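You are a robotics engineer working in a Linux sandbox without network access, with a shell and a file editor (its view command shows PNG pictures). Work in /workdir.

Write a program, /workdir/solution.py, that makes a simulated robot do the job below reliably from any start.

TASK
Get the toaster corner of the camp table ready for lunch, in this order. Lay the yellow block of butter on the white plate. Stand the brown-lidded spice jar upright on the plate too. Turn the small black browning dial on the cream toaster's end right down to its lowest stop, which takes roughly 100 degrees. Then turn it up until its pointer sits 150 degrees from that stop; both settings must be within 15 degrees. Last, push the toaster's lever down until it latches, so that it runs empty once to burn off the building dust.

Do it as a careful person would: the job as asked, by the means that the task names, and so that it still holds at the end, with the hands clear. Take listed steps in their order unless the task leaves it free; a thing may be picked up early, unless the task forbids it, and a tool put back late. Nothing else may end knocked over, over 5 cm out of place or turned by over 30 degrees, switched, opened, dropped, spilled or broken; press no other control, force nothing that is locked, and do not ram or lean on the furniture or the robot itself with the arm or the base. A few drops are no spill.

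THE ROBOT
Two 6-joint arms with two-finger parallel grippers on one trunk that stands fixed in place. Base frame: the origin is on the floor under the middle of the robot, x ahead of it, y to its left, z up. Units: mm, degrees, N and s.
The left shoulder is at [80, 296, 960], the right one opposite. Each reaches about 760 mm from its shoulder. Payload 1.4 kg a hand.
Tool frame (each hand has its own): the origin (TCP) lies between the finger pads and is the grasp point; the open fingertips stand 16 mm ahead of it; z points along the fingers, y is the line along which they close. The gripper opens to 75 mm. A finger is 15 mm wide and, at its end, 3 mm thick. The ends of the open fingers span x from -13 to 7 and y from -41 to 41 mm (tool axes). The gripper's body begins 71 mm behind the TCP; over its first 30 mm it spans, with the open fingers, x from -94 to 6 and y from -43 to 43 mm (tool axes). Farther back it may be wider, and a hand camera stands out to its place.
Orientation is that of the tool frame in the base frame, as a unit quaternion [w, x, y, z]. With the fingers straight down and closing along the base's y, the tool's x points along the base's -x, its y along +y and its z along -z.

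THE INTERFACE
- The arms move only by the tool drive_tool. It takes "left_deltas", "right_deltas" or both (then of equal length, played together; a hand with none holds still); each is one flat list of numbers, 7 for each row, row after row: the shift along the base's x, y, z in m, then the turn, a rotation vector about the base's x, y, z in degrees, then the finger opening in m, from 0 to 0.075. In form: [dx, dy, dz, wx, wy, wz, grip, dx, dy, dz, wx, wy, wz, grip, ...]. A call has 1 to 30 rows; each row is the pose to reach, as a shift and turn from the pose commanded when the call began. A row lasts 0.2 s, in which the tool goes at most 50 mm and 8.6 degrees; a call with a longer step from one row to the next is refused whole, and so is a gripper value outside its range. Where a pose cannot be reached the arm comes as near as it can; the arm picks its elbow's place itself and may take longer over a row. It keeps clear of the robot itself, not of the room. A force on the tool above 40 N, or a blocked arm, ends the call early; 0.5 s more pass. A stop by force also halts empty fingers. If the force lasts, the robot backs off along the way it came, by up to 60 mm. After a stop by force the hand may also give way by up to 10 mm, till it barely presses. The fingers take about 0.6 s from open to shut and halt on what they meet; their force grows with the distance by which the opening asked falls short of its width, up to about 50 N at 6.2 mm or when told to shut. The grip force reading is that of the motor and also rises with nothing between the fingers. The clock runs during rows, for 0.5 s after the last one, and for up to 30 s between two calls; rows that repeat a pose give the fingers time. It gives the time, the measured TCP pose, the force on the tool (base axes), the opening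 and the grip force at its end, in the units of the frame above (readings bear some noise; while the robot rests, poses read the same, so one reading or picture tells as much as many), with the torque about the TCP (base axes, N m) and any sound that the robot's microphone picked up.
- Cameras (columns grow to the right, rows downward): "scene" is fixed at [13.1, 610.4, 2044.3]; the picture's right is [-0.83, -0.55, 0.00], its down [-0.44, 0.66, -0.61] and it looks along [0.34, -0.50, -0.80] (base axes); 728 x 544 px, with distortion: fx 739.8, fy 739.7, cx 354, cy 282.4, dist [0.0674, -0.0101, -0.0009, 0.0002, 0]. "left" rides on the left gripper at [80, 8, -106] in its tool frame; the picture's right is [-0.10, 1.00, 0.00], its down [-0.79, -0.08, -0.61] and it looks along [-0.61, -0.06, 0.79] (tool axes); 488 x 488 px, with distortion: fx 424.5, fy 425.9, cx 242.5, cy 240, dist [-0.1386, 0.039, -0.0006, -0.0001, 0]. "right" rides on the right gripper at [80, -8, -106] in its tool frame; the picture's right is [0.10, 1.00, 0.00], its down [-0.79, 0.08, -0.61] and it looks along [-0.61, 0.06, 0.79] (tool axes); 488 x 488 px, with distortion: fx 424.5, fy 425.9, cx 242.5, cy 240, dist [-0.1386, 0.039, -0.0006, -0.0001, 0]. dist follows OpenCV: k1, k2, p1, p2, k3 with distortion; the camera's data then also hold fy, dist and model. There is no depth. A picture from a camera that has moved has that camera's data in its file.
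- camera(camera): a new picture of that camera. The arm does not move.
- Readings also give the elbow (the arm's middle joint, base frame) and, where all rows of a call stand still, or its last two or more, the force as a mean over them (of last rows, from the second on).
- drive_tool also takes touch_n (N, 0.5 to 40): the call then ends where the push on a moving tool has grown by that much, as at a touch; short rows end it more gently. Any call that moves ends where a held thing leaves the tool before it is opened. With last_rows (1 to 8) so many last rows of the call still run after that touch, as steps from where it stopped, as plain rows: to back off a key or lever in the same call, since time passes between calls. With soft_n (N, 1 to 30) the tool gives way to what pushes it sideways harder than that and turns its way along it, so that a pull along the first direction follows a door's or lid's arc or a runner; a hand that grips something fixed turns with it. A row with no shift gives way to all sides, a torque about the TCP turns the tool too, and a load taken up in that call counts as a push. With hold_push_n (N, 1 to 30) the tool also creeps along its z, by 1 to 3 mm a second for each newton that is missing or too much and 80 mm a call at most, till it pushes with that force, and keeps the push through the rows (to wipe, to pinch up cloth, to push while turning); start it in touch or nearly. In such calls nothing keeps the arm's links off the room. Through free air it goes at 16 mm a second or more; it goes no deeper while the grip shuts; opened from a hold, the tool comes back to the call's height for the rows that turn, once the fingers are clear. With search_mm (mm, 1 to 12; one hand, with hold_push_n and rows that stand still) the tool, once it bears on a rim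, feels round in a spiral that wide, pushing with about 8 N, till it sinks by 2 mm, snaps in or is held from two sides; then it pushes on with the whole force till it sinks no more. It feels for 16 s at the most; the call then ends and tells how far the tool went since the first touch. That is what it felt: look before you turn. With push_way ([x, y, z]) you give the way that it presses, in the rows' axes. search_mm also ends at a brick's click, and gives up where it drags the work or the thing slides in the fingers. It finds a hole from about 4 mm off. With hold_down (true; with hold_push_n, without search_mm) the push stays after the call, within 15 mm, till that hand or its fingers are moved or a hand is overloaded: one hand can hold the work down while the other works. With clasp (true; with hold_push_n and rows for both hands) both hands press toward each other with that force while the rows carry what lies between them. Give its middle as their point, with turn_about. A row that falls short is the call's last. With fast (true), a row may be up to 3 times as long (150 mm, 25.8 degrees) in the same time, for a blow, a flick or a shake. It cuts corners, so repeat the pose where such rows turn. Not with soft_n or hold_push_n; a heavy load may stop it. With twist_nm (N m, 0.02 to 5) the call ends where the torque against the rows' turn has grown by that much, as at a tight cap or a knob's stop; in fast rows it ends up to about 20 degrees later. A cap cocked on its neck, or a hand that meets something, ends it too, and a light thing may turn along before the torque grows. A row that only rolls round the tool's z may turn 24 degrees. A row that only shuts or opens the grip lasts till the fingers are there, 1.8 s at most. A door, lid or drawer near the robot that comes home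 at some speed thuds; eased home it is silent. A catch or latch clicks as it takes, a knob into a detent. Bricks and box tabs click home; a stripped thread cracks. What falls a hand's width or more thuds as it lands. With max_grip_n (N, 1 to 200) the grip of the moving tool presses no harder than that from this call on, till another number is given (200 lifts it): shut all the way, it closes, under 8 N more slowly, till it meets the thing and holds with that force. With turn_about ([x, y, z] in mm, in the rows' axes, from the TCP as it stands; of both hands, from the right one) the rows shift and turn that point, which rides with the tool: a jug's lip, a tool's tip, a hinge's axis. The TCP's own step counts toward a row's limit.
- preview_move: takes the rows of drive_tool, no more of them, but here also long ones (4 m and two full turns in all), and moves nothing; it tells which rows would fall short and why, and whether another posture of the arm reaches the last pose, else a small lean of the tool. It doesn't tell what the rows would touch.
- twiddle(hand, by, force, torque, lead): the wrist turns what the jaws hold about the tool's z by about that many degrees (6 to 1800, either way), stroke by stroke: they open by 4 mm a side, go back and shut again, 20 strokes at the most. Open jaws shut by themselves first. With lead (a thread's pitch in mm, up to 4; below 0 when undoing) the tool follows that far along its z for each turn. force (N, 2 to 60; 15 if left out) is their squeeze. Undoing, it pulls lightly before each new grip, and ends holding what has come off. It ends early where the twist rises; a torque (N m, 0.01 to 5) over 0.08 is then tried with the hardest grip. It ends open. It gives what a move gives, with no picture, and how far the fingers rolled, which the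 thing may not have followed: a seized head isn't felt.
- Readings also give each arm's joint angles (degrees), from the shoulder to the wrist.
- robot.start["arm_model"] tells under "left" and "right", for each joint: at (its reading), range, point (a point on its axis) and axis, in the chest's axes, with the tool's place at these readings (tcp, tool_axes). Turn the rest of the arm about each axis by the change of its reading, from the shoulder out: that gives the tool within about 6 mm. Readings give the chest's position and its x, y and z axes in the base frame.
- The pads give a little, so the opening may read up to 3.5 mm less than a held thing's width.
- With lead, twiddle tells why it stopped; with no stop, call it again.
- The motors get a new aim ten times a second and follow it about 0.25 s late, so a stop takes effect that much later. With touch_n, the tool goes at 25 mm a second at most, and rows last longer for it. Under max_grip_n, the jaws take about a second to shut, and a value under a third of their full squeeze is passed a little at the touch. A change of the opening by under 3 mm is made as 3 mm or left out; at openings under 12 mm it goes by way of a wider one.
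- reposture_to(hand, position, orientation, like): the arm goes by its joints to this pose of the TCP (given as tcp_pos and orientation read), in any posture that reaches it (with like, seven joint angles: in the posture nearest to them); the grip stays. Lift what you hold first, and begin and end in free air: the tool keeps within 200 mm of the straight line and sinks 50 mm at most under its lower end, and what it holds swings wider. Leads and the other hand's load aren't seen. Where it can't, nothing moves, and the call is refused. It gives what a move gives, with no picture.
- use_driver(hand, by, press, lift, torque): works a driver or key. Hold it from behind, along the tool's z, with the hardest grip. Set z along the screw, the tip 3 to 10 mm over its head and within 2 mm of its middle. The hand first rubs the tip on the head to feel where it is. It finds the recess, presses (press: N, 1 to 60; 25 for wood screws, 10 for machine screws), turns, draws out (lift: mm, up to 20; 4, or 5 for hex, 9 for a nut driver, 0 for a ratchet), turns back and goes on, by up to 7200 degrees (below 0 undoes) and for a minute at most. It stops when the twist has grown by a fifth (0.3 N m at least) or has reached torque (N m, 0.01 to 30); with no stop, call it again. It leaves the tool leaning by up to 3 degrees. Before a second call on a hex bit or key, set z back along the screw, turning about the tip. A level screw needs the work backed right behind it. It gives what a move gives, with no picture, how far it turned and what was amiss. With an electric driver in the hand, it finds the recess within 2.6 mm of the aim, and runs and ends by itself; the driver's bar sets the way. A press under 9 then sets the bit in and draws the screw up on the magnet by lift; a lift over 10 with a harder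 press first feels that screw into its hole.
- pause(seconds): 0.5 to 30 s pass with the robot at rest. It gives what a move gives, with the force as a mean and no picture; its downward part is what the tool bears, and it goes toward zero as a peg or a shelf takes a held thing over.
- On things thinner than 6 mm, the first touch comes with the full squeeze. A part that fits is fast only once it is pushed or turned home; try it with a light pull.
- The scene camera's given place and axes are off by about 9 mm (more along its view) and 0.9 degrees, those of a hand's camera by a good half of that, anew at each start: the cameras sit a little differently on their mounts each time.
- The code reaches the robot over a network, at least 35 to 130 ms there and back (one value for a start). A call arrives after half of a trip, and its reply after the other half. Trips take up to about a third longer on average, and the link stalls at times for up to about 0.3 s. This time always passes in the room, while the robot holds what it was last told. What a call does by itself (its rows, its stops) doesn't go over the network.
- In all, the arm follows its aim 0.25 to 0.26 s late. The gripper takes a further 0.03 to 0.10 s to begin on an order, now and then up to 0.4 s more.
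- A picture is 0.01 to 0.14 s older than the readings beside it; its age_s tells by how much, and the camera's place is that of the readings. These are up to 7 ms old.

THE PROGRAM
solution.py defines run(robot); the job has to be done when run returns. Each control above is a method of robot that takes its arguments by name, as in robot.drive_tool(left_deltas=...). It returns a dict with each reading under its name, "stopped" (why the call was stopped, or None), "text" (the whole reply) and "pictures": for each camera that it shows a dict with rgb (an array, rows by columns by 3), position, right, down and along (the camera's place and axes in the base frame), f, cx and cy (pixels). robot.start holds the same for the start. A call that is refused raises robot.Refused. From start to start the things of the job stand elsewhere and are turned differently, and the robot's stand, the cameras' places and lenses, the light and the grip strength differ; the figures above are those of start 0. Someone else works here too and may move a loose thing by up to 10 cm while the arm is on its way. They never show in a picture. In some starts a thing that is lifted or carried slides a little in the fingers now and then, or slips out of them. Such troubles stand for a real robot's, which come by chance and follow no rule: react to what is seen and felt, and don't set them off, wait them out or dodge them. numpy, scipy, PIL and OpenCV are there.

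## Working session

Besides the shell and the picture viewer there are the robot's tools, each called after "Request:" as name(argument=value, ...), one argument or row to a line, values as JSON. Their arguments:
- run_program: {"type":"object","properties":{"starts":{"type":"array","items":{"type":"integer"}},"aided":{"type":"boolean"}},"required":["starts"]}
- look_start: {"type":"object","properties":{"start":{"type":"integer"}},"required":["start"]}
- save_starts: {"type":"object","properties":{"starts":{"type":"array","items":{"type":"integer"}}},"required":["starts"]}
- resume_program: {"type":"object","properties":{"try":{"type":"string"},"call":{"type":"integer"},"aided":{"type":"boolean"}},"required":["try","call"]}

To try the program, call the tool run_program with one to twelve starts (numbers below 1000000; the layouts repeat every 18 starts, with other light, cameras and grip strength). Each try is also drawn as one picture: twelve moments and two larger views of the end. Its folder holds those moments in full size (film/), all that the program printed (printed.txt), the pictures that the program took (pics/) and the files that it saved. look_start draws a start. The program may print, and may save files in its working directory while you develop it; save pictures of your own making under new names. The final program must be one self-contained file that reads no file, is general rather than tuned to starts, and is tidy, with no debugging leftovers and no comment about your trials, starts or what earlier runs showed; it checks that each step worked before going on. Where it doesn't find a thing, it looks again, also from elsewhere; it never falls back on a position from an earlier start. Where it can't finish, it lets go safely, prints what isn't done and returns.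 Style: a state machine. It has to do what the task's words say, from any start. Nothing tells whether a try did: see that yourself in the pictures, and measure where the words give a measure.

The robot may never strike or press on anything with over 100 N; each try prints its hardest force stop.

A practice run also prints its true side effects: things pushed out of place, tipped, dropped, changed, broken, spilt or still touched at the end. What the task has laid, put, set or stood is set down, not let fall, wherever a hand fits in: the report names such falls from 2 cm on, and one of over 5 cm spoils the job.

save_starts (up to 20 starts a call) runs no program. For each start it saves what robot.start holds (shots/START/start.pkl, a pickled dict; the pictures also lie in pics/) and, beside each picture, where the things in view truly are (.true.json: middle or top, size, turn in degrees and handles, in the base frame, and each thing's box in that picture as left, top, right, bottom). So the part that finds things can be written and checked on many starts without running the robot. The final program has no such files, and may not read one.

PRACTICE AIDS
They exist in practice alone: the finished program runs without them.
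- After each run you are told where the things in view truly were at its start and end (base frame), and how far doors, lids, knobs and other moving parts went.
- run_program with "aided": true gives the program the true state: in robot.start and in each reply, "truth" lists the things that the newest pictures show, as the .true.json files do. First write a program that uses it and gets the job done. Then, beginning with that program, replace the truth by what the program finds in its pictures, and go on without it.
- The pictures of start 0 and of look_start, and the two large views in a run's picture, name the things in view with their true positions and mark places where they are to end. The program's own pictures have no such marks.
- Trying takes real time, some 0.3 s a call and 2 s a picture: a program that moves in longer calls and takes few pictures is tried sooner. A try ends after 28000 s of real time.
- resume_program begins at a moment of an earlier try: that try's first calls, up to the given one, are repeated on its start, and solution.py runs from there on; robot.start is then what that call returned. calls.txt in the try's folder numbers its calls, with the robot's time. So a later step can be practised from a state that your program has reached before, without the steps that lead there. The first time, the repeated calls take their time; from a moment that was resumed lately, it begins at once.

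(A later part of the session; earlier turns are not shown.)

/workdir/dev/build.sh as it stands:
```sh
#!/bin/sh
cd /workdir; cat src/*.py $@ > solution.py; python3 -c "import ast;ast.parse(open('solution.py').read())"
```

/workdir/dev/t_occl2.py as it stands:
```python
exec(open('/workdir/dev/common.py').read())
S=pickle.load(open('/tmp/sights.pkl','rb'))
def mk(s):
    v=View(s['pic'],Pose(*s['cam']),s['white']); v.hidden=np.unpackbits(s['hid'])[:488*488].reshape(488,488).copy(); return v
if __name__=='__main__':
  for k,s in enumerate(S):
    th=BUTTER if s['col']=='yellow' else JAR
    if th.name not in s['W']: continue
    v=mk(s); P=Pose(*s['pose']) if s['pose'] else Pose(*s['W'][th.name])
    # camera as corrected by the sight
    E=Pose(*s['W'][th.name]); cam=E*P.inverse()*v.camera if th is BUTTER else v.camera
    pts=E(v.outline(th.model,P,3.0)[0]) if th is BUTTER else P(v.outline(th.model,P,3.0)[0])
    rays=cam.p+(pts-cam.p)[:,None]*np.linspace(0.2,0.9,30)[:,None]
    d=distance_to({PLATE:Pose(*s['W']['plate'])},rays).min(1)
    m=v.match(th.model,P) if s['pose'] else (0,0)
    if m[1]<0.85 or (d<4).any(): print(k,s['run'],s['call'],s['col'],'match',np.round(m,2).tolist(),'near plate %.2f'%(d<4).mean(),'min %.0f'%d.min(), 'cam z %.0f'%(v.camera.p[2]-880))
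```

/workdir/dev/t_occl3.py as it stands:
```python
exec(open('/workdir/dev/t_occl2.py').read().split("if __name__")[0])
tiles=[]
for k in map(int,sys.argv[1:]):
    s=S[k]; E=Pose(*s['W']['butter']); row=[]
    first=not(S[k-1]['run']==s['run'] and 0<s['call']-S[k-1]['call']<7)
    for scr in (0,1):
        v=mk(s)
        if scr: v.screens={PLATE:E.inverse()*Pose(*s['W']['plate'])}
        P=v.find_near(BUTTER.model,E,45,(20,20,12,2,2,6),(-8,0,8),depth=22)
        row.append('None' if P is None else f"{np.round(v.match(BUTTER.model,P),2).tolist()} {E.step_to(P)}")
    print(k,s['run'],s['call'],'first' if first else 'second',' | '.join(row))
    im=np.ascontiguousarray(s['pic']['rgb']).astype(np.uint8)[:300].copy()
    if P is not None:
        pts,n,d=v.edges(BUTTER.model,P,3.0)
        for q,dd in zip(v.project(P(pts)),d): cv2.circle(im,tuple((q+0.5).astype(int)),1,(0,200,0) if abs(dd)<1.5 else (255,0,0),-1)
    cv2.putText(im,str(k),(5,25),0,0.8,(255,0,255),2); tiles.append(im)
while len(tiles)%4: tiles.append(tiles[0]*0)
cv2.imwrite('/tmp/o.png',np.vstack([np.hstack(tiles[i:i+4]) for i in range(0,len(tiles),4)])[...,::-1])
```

View /tmp/o.png

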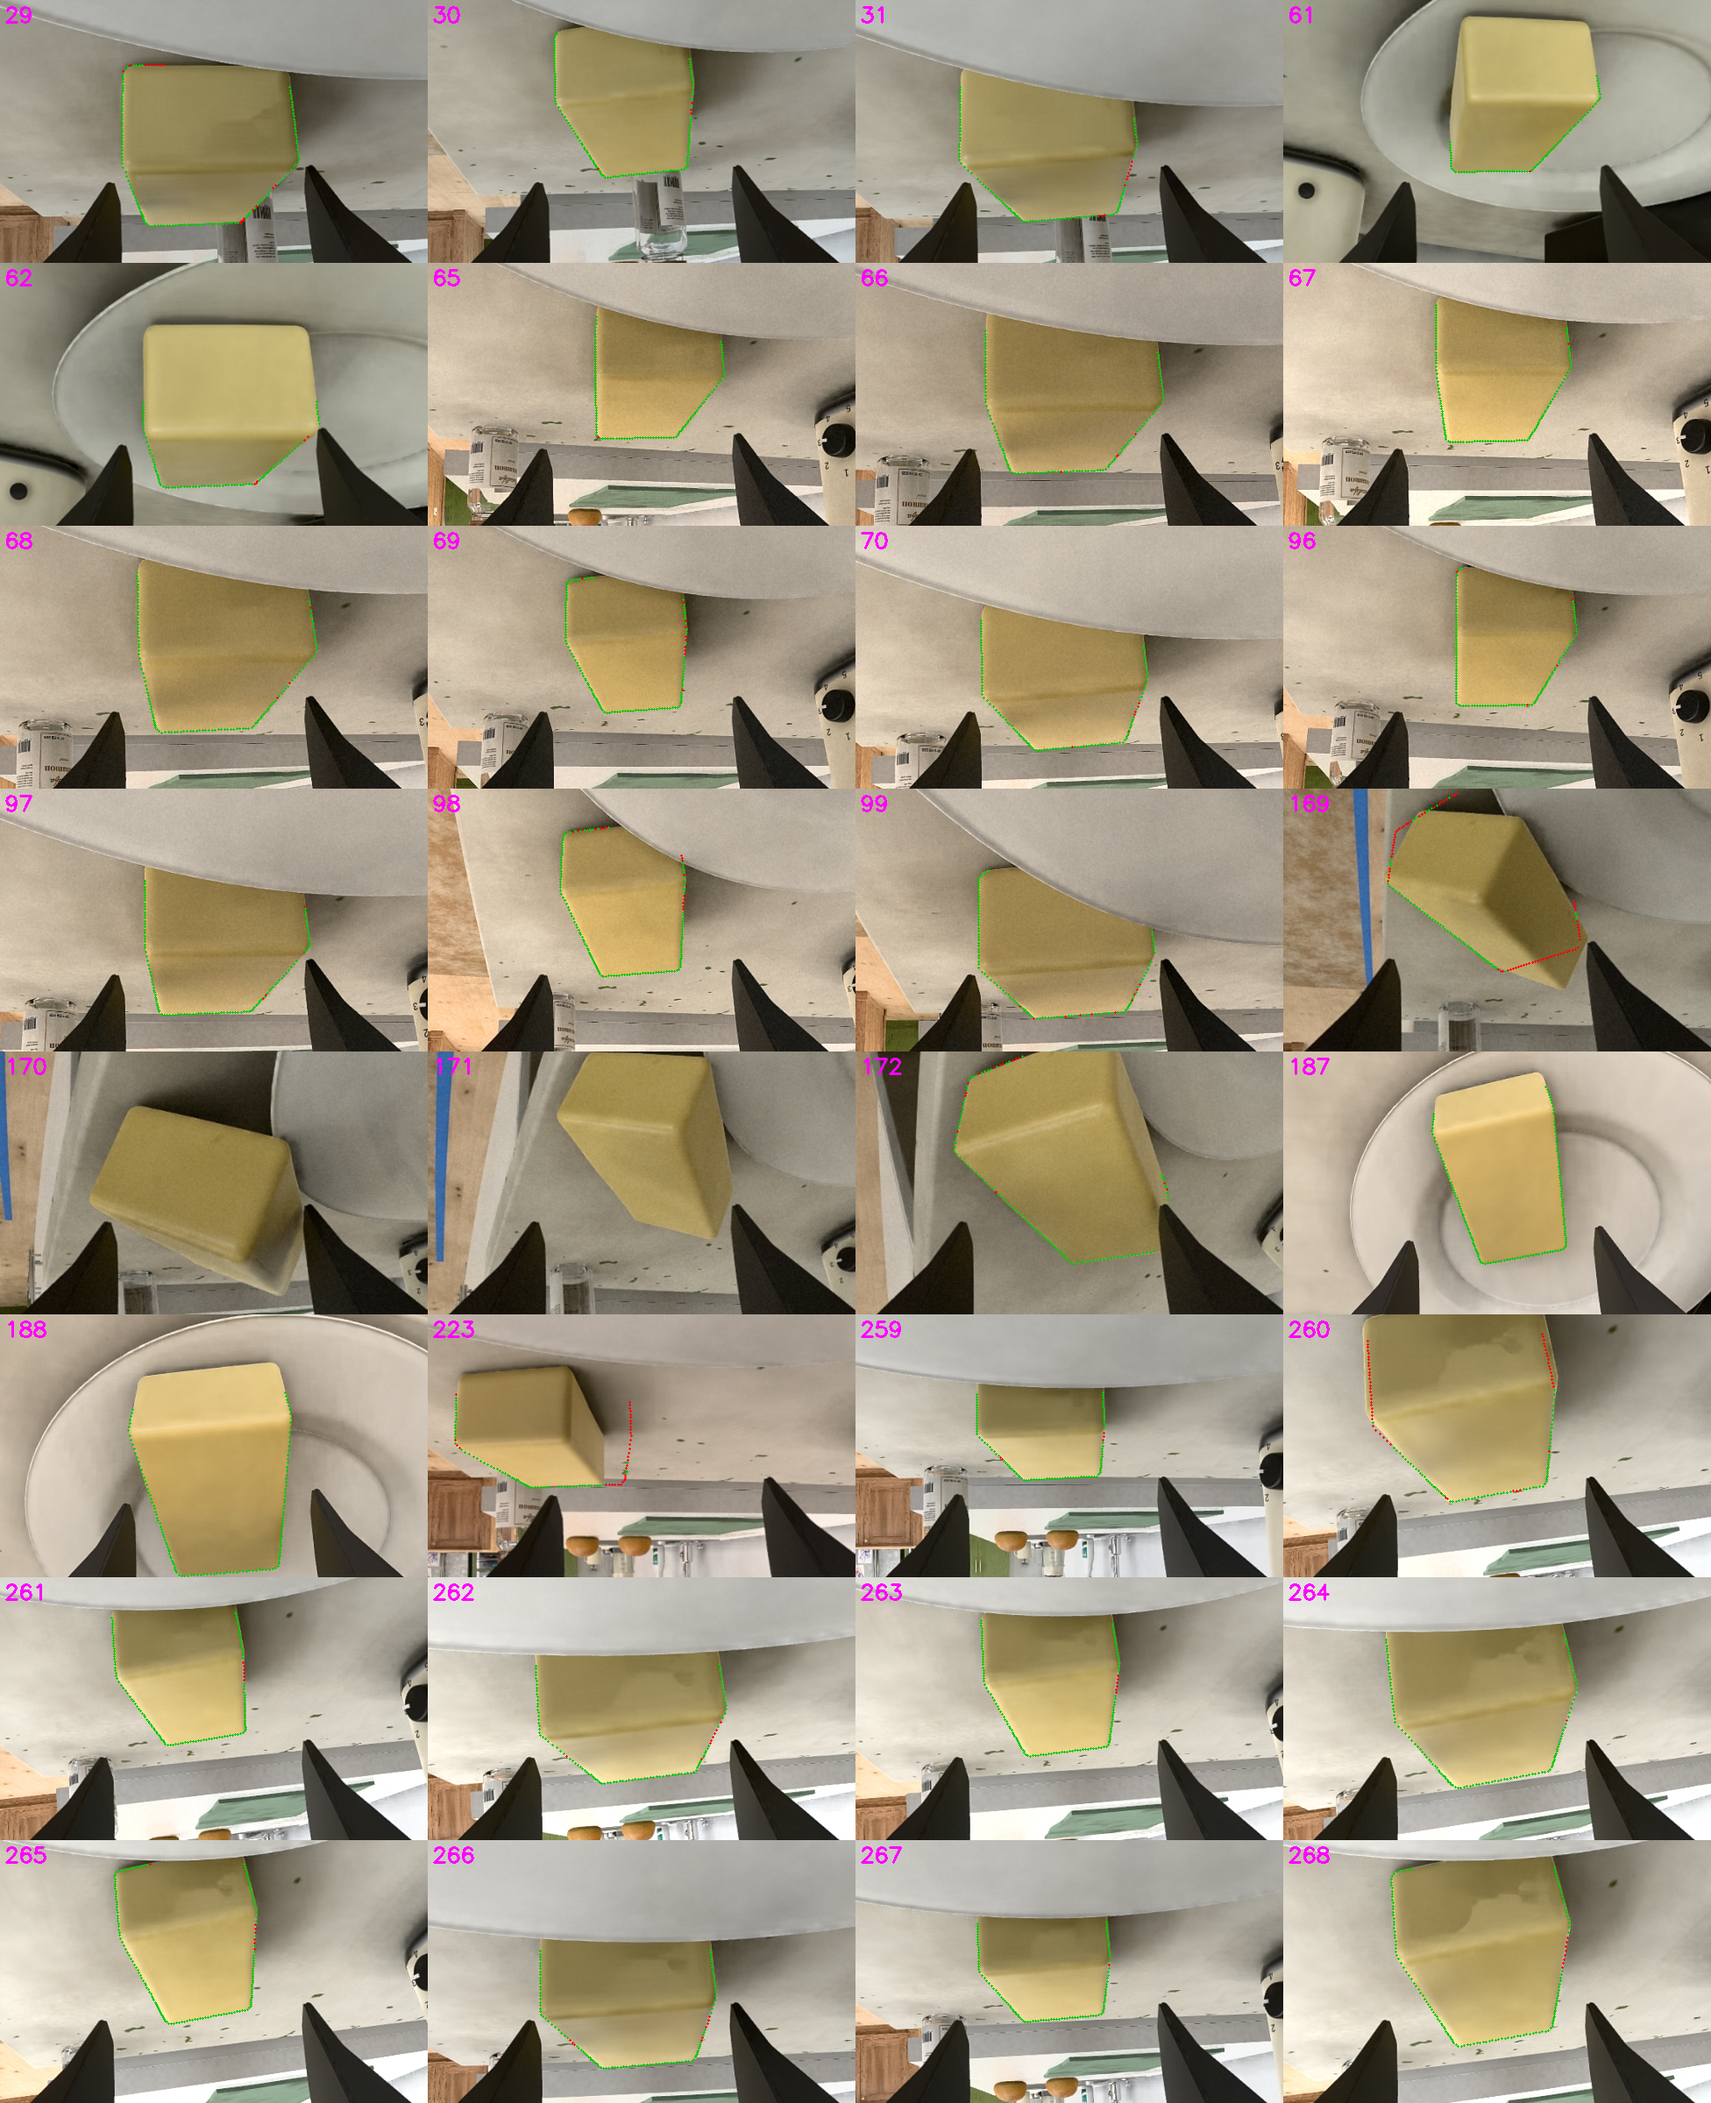

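```bash
cd /workdir && dev/build.sh dev/rec0.py
```

```text
(no output)
```

Request:
run_program(
  starts=[1047,1011],
)

```text
start 1047: the program ran to its end; ended at 368 s after 179 calls; force stops 0; side effects: none; picture: runs/052_start1047/film.png
truly, at the start (base frame, mm): butter middle [570.0, 25.0, 898.0], turned 102.0 degrees; dinner plate middle [560.0, 230.0, 892.0], turned 180.0 degrees; spice jar middle [482.0, -154.0, 930.0], turned 131.0 degrees; toaster browning dial middle [712.0, 20.0, 918.0], turned to 100.0 degrees (shut 0.0, open 250.0); toaster lever middle [821.0, 50.0, 1006.0], slid to -0.0 (shut 0.0, open 76.0); microwave timer dial middle [430.0, 426.0, 977.0], turned to 0.0 degrees (shut 0.0, open 300.0); lid middle [482.0, -154.0, 974.0], turned 131.0 degrees; microwave power dial middle [430.0, 426.0, 1074.0], turned to 180.0 degrees (shut 0.0, open 180.0); microwave door middle [458.0, 656.0, 1021.0], turned to 0.0 degrees (shut 0.0, open 100.0)
truly, at the end (base frame, mm): butter middle [566.0, 254.0, 904.0], turned 170.0 degrees; dinner plate middle [560.0, 230.0, 892.0], turned -180.0 degrees; spice jar middle [566.0, 190.0, 936.0], turned 179.0 degrees; toaster browning dial middle [711.0, 20.0, 918.0], turned to 149.5 degrees (shut 0.0, open 250.0); toaster lever middle [821.0, 50.0, 931.0], slid to 75.4 (shut 0.0, open 76.0); microwave timer dial middle [430.0, 426.0, 977.0], turned to 0.0 degrees (shut 0.0, open 300.0); microwave power dial middle [430.0, 426.0, 1074.0], turned to 180.0 degrees (shut 0.0, open 180.0); lid middle [566.0, 190.0, 981.0], turned 179.0 degrees
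truly, parts that move: toaster browning dial turns from 0 (shut) to 250 (open) degrees: 100 at the start, -0 to 153.8 on the way, 149.5 at the end; toaster lever slides from 0 (shut) to 76 (open) mm: -0 at the start, -0 to 75.4 on the way, 75.4 at the end; microwave timer dial turns from 0 (shut) to 300 (open) degrees: 0 at the start, 0 to 0 on the way, 0 at the end; microwave power dial turns from 0 (shut) to 180 (open) degrees: 180 at the start, 180 to 180 on the way, 180 at the end; microwave door turns from 0 (shut) to 100 (open) degrees: 0 at the start, 0 to 0 on the way, 0 at the end; toaster cancel button slides from 0 (shut) to 2 (open) mm: -0 at the start, -0 to -0 on the way, -0 at the end
done: butter laid on the plate
done: spice jar stood on the plate
done: dial turned down to its stop
done: dial turned up by 150 degrees
done: lever latched

start 1011: the program ran to its end; ended at 356 s after 180 calls; force stops 0; side effects: none; picture: runs/052_start1011/film.png
truly, at the start (base frame, mm): butter middle [570.0, 25.0, 898.0], turned 102.0 degrees; dinner plate middle [560.0, 230.0, 892.0], turned 180.0 degrees; spice jar middle [482.0, -154.0, 930.0], turned 131.0 degrees; toaster browning dial middle [712.0, 20.0, 918.0], turned to 100.0 degrees (shut 0.0, open 250.0); toaster lever middle [821.0, 50.0, 1006.0], slid to -0.0 (shut 0.0, open 76.0); microwave timer dial middle [430.0, 426.0, 977.0], turned to 0.0 degrees (shut 0.0, open 300.0); lid middle [482.0, -154.0, 974.0], turned 131.0 degrees; microwave power dial middle [430.0, 426.0, 1074.0], turned to 180.0 degrees (shut 0.0, open 180.0); microwave door middle [458.0, 656.0, 1021.0], turned to 0.0 degrees (shut 0.0, open 100.0)
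truly, at the end (base frame, mm): butter middle [556.0, 252.0, 904.0], turned -170.0 degrees; dinner plate middle [560.0, 230.0, 892.0], turned -180.0 degrees; spice jar middle [568.0, 189.0, 936.0], turned 131.0 degrees; toaster browning dial middle [711.0, 20.0, 918.0], turned to 150.2 degrees (shut 0.0, open 250.0); toaster lever middle [821.0, 50.0, 931.0], slid to 75.4 (shut 0.0, open 76.0); microwave timer dial middle [430.0, 426.0, 977.0], turned to 0.0 degrees (shut 0.0, open 300.0); microwave power dial middle [430.0, 426.0, 1074.0], turned to 180.0 degrees (shut 0.0, open 180.0); lid middle [568.0, 189.0, 981.0], turned 131.0 degrees
truly, parts that move: toaster browning dial turns from 0 (shut) to 250 (open) degrees: 100 at the start, -0 to 151.4 on the way, 150.2 at the end; toaster lever slides from 0 (shut) to 76 (open) mm: -0 at the start, -0 to 75.4 on the way, 75.4 at the end; microwave timer dial turns from 0 (shut) to 300 (open) degrees: 0 at the start, 0 to 0 on the way, 0 at the end; microwave power dial turns from 0 (shut) to 180 (open) degrees: 180 at the start, 180 to 180 on the way, 180 at the end; microwave door turns from 0 (shut) to 100 (open) degrees: 0 at the start, 0 to 0 on the way, 0 at the end; toaster cancel button slides from 0 (shut) to 2 (open) mm: -0 at the start, -0 to -0 on the way, -0 at the end
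done: butter laid on the plate
done: spice jar stood on the plate
done: dial turned down to its stop
done: dial turned up by 150 degrees
done: lever latched
```

```bash
cd /workdir && python3 dev/t_occl3.py 52 58 60 111 112 117 118 120 122 126 135 157 166 174 204 208 238 200 37 43 | cut -c1-40,90-; grep -n "locate yellow\|correct left\|PICK" runs/052_start1047/notes.txt | cut -c1-150
```

```text
52 037_start1010 20 first [0.66, 0.66] [6] [ 29.4 -47.2  -7.1  -3.7  -0.6  -2.1]
58 037_start1010 81 second [0.96, 0.72] 1.  -0.3  6.6 -0.8 -0.1 -1.4]
60 037_start1010 117 second [0.97, 0.67] 3.2  2.3  6.6 -0.5  2.   0.7]
111 044_start1014 23 second [1.0, 0.75] .2  0.5  2.5 -0.3  0.3  0.7]
112 044_start1014 51 first None | None
117 044_start1014 106 first [1.0, 0.65] .9  2.3 -1.8 -0.8 -1.4 -0.2]
118 044_start1014 109 second [1.0, 0.64]1.7 -0.9  3.4  0.1  1.2  1.1]
120 044_start1014 134 second [1.0, 0.63]0.9  0.5  4.  -0.6  0.5 -0.7]
122 044_start1014 164 second [1.0, 0.7] 2  1.   4.4 -1.  -0.1 -0.8]
126 044_start1015 21 second [1.0, 0.73] .9 -0.6  2.9 -0.4 -3.1  1.2]
135 044_start1017 20 first [1.0, 0.53] [5 -0.7 21.1 -5.8  8.6  2.3]
157 044_start1022 24 second [0.96, 0.68] 1.8  0.9  1.5 -0.1 -0.2  0.3]
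166 047_start1013 22 first [0.46, 0.63] 63] [-34.5   1.6 -40.2   0.9  -1.2   0.6]
174 047_start1014 24 second [1.0, 0.73] .7  0.8  0.9 -0.3  0.2 -0.3]
204 048_start1025 82 second [1.0, 0.72] 1.5 0.1 1.1 0.6]
208 048_start1026 25 second [0.99, 0.74]-0.6 -0.5  0.8 -0.4  0.4  0. ]
238 048_start1032 23 second [1.0, 0.71] .4  2.   3.4 -0.7 -0.1  0.7]
200 048_start1025 36 second [0.98, 0.75] 4.8 -1.9 -2.8  0.9  0.7  0.3]
37 037_start1007 55 second [0.97, 0.81]  1.7 0.4 0.1 0.2]
43 037_start1008 24 second [0.98, 0.8] [4 -1.2  1.2 -0.4 -0.1 -0.3]
16:[12]   correct left by [-1.  -2.  -7.9  1.2 -1.3  3.2] error [-14.4  19.9  -7.9   1.2  -1.3   3.2]
22:[16]   locate yellow 1 (array([557.1,  45.5, 883.7]), 102.3, [1.0, 0.96])
25:[17] == PICK butter left 6 goal [553.9 283.1 886. ]
27:[21]   locate yellow 1 (array([565.6,  38. , 876. ]), 102.9, [1.0, 0.97])
28:[21]   correct left by [-2.   8.2  5.9  1.2  3.2 -0.7] error [-16.4  28.   -2.    2.4   1.9   2.5]
31:[24]   locate yellow 1 (array([557.7,  49.8, 881. ]), 102.4, [0.94, 0.93])
32:[24]   correct left by [ 1.2 -2.  -1.1 -0.3  0.3 -0.1] error [-15.3  26.   -3.1   2.2   2.1   2.4]
56:[43]   locate yellow 1 (array([552.4, 274.4, 892.1]), 170.6, [1.0, 0.98])
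59:[44] == PICK jar left 22 goal [549.1 211.4 886. ]
62:[48]   correct left by [10.6 -5.8  7.4 -0.2 -0.3  0. ] error [-4.6 20.3  4.3  2.   1.8  2.4]
68:[53]   correct left by [-6.6 -1.6 -1.5 -0.1  0.1 -0. ] error [-11.2  18.6   2.8   1.9   1.9   2.4]
73:[58]   locate yellow 1 (array([551.2, 272.3, 894.6]), 170.5, [1.0, 0.97])
77:[60]   locate yellow 1 (array([551.5, 273.2, 893.6]), 170.5, [0.74, 0.98])
81:[64]   locate yellow 1 None
95:[75]   locate yellow 1 (array([556.2, 282.8, 883.4]), -6.7, [0.48, 0.97])
218:[157]   locate yellow 1 (array([555.4, 281.3, 884.8]), -7.2, [0.51, 0.97])
224:[162]   correct left by [-0.5  0.1 -5.1 -1.9 -2.1  0.8] error [-11.7  18.7  -2.3  -0.1  -0.2   3.2]
```

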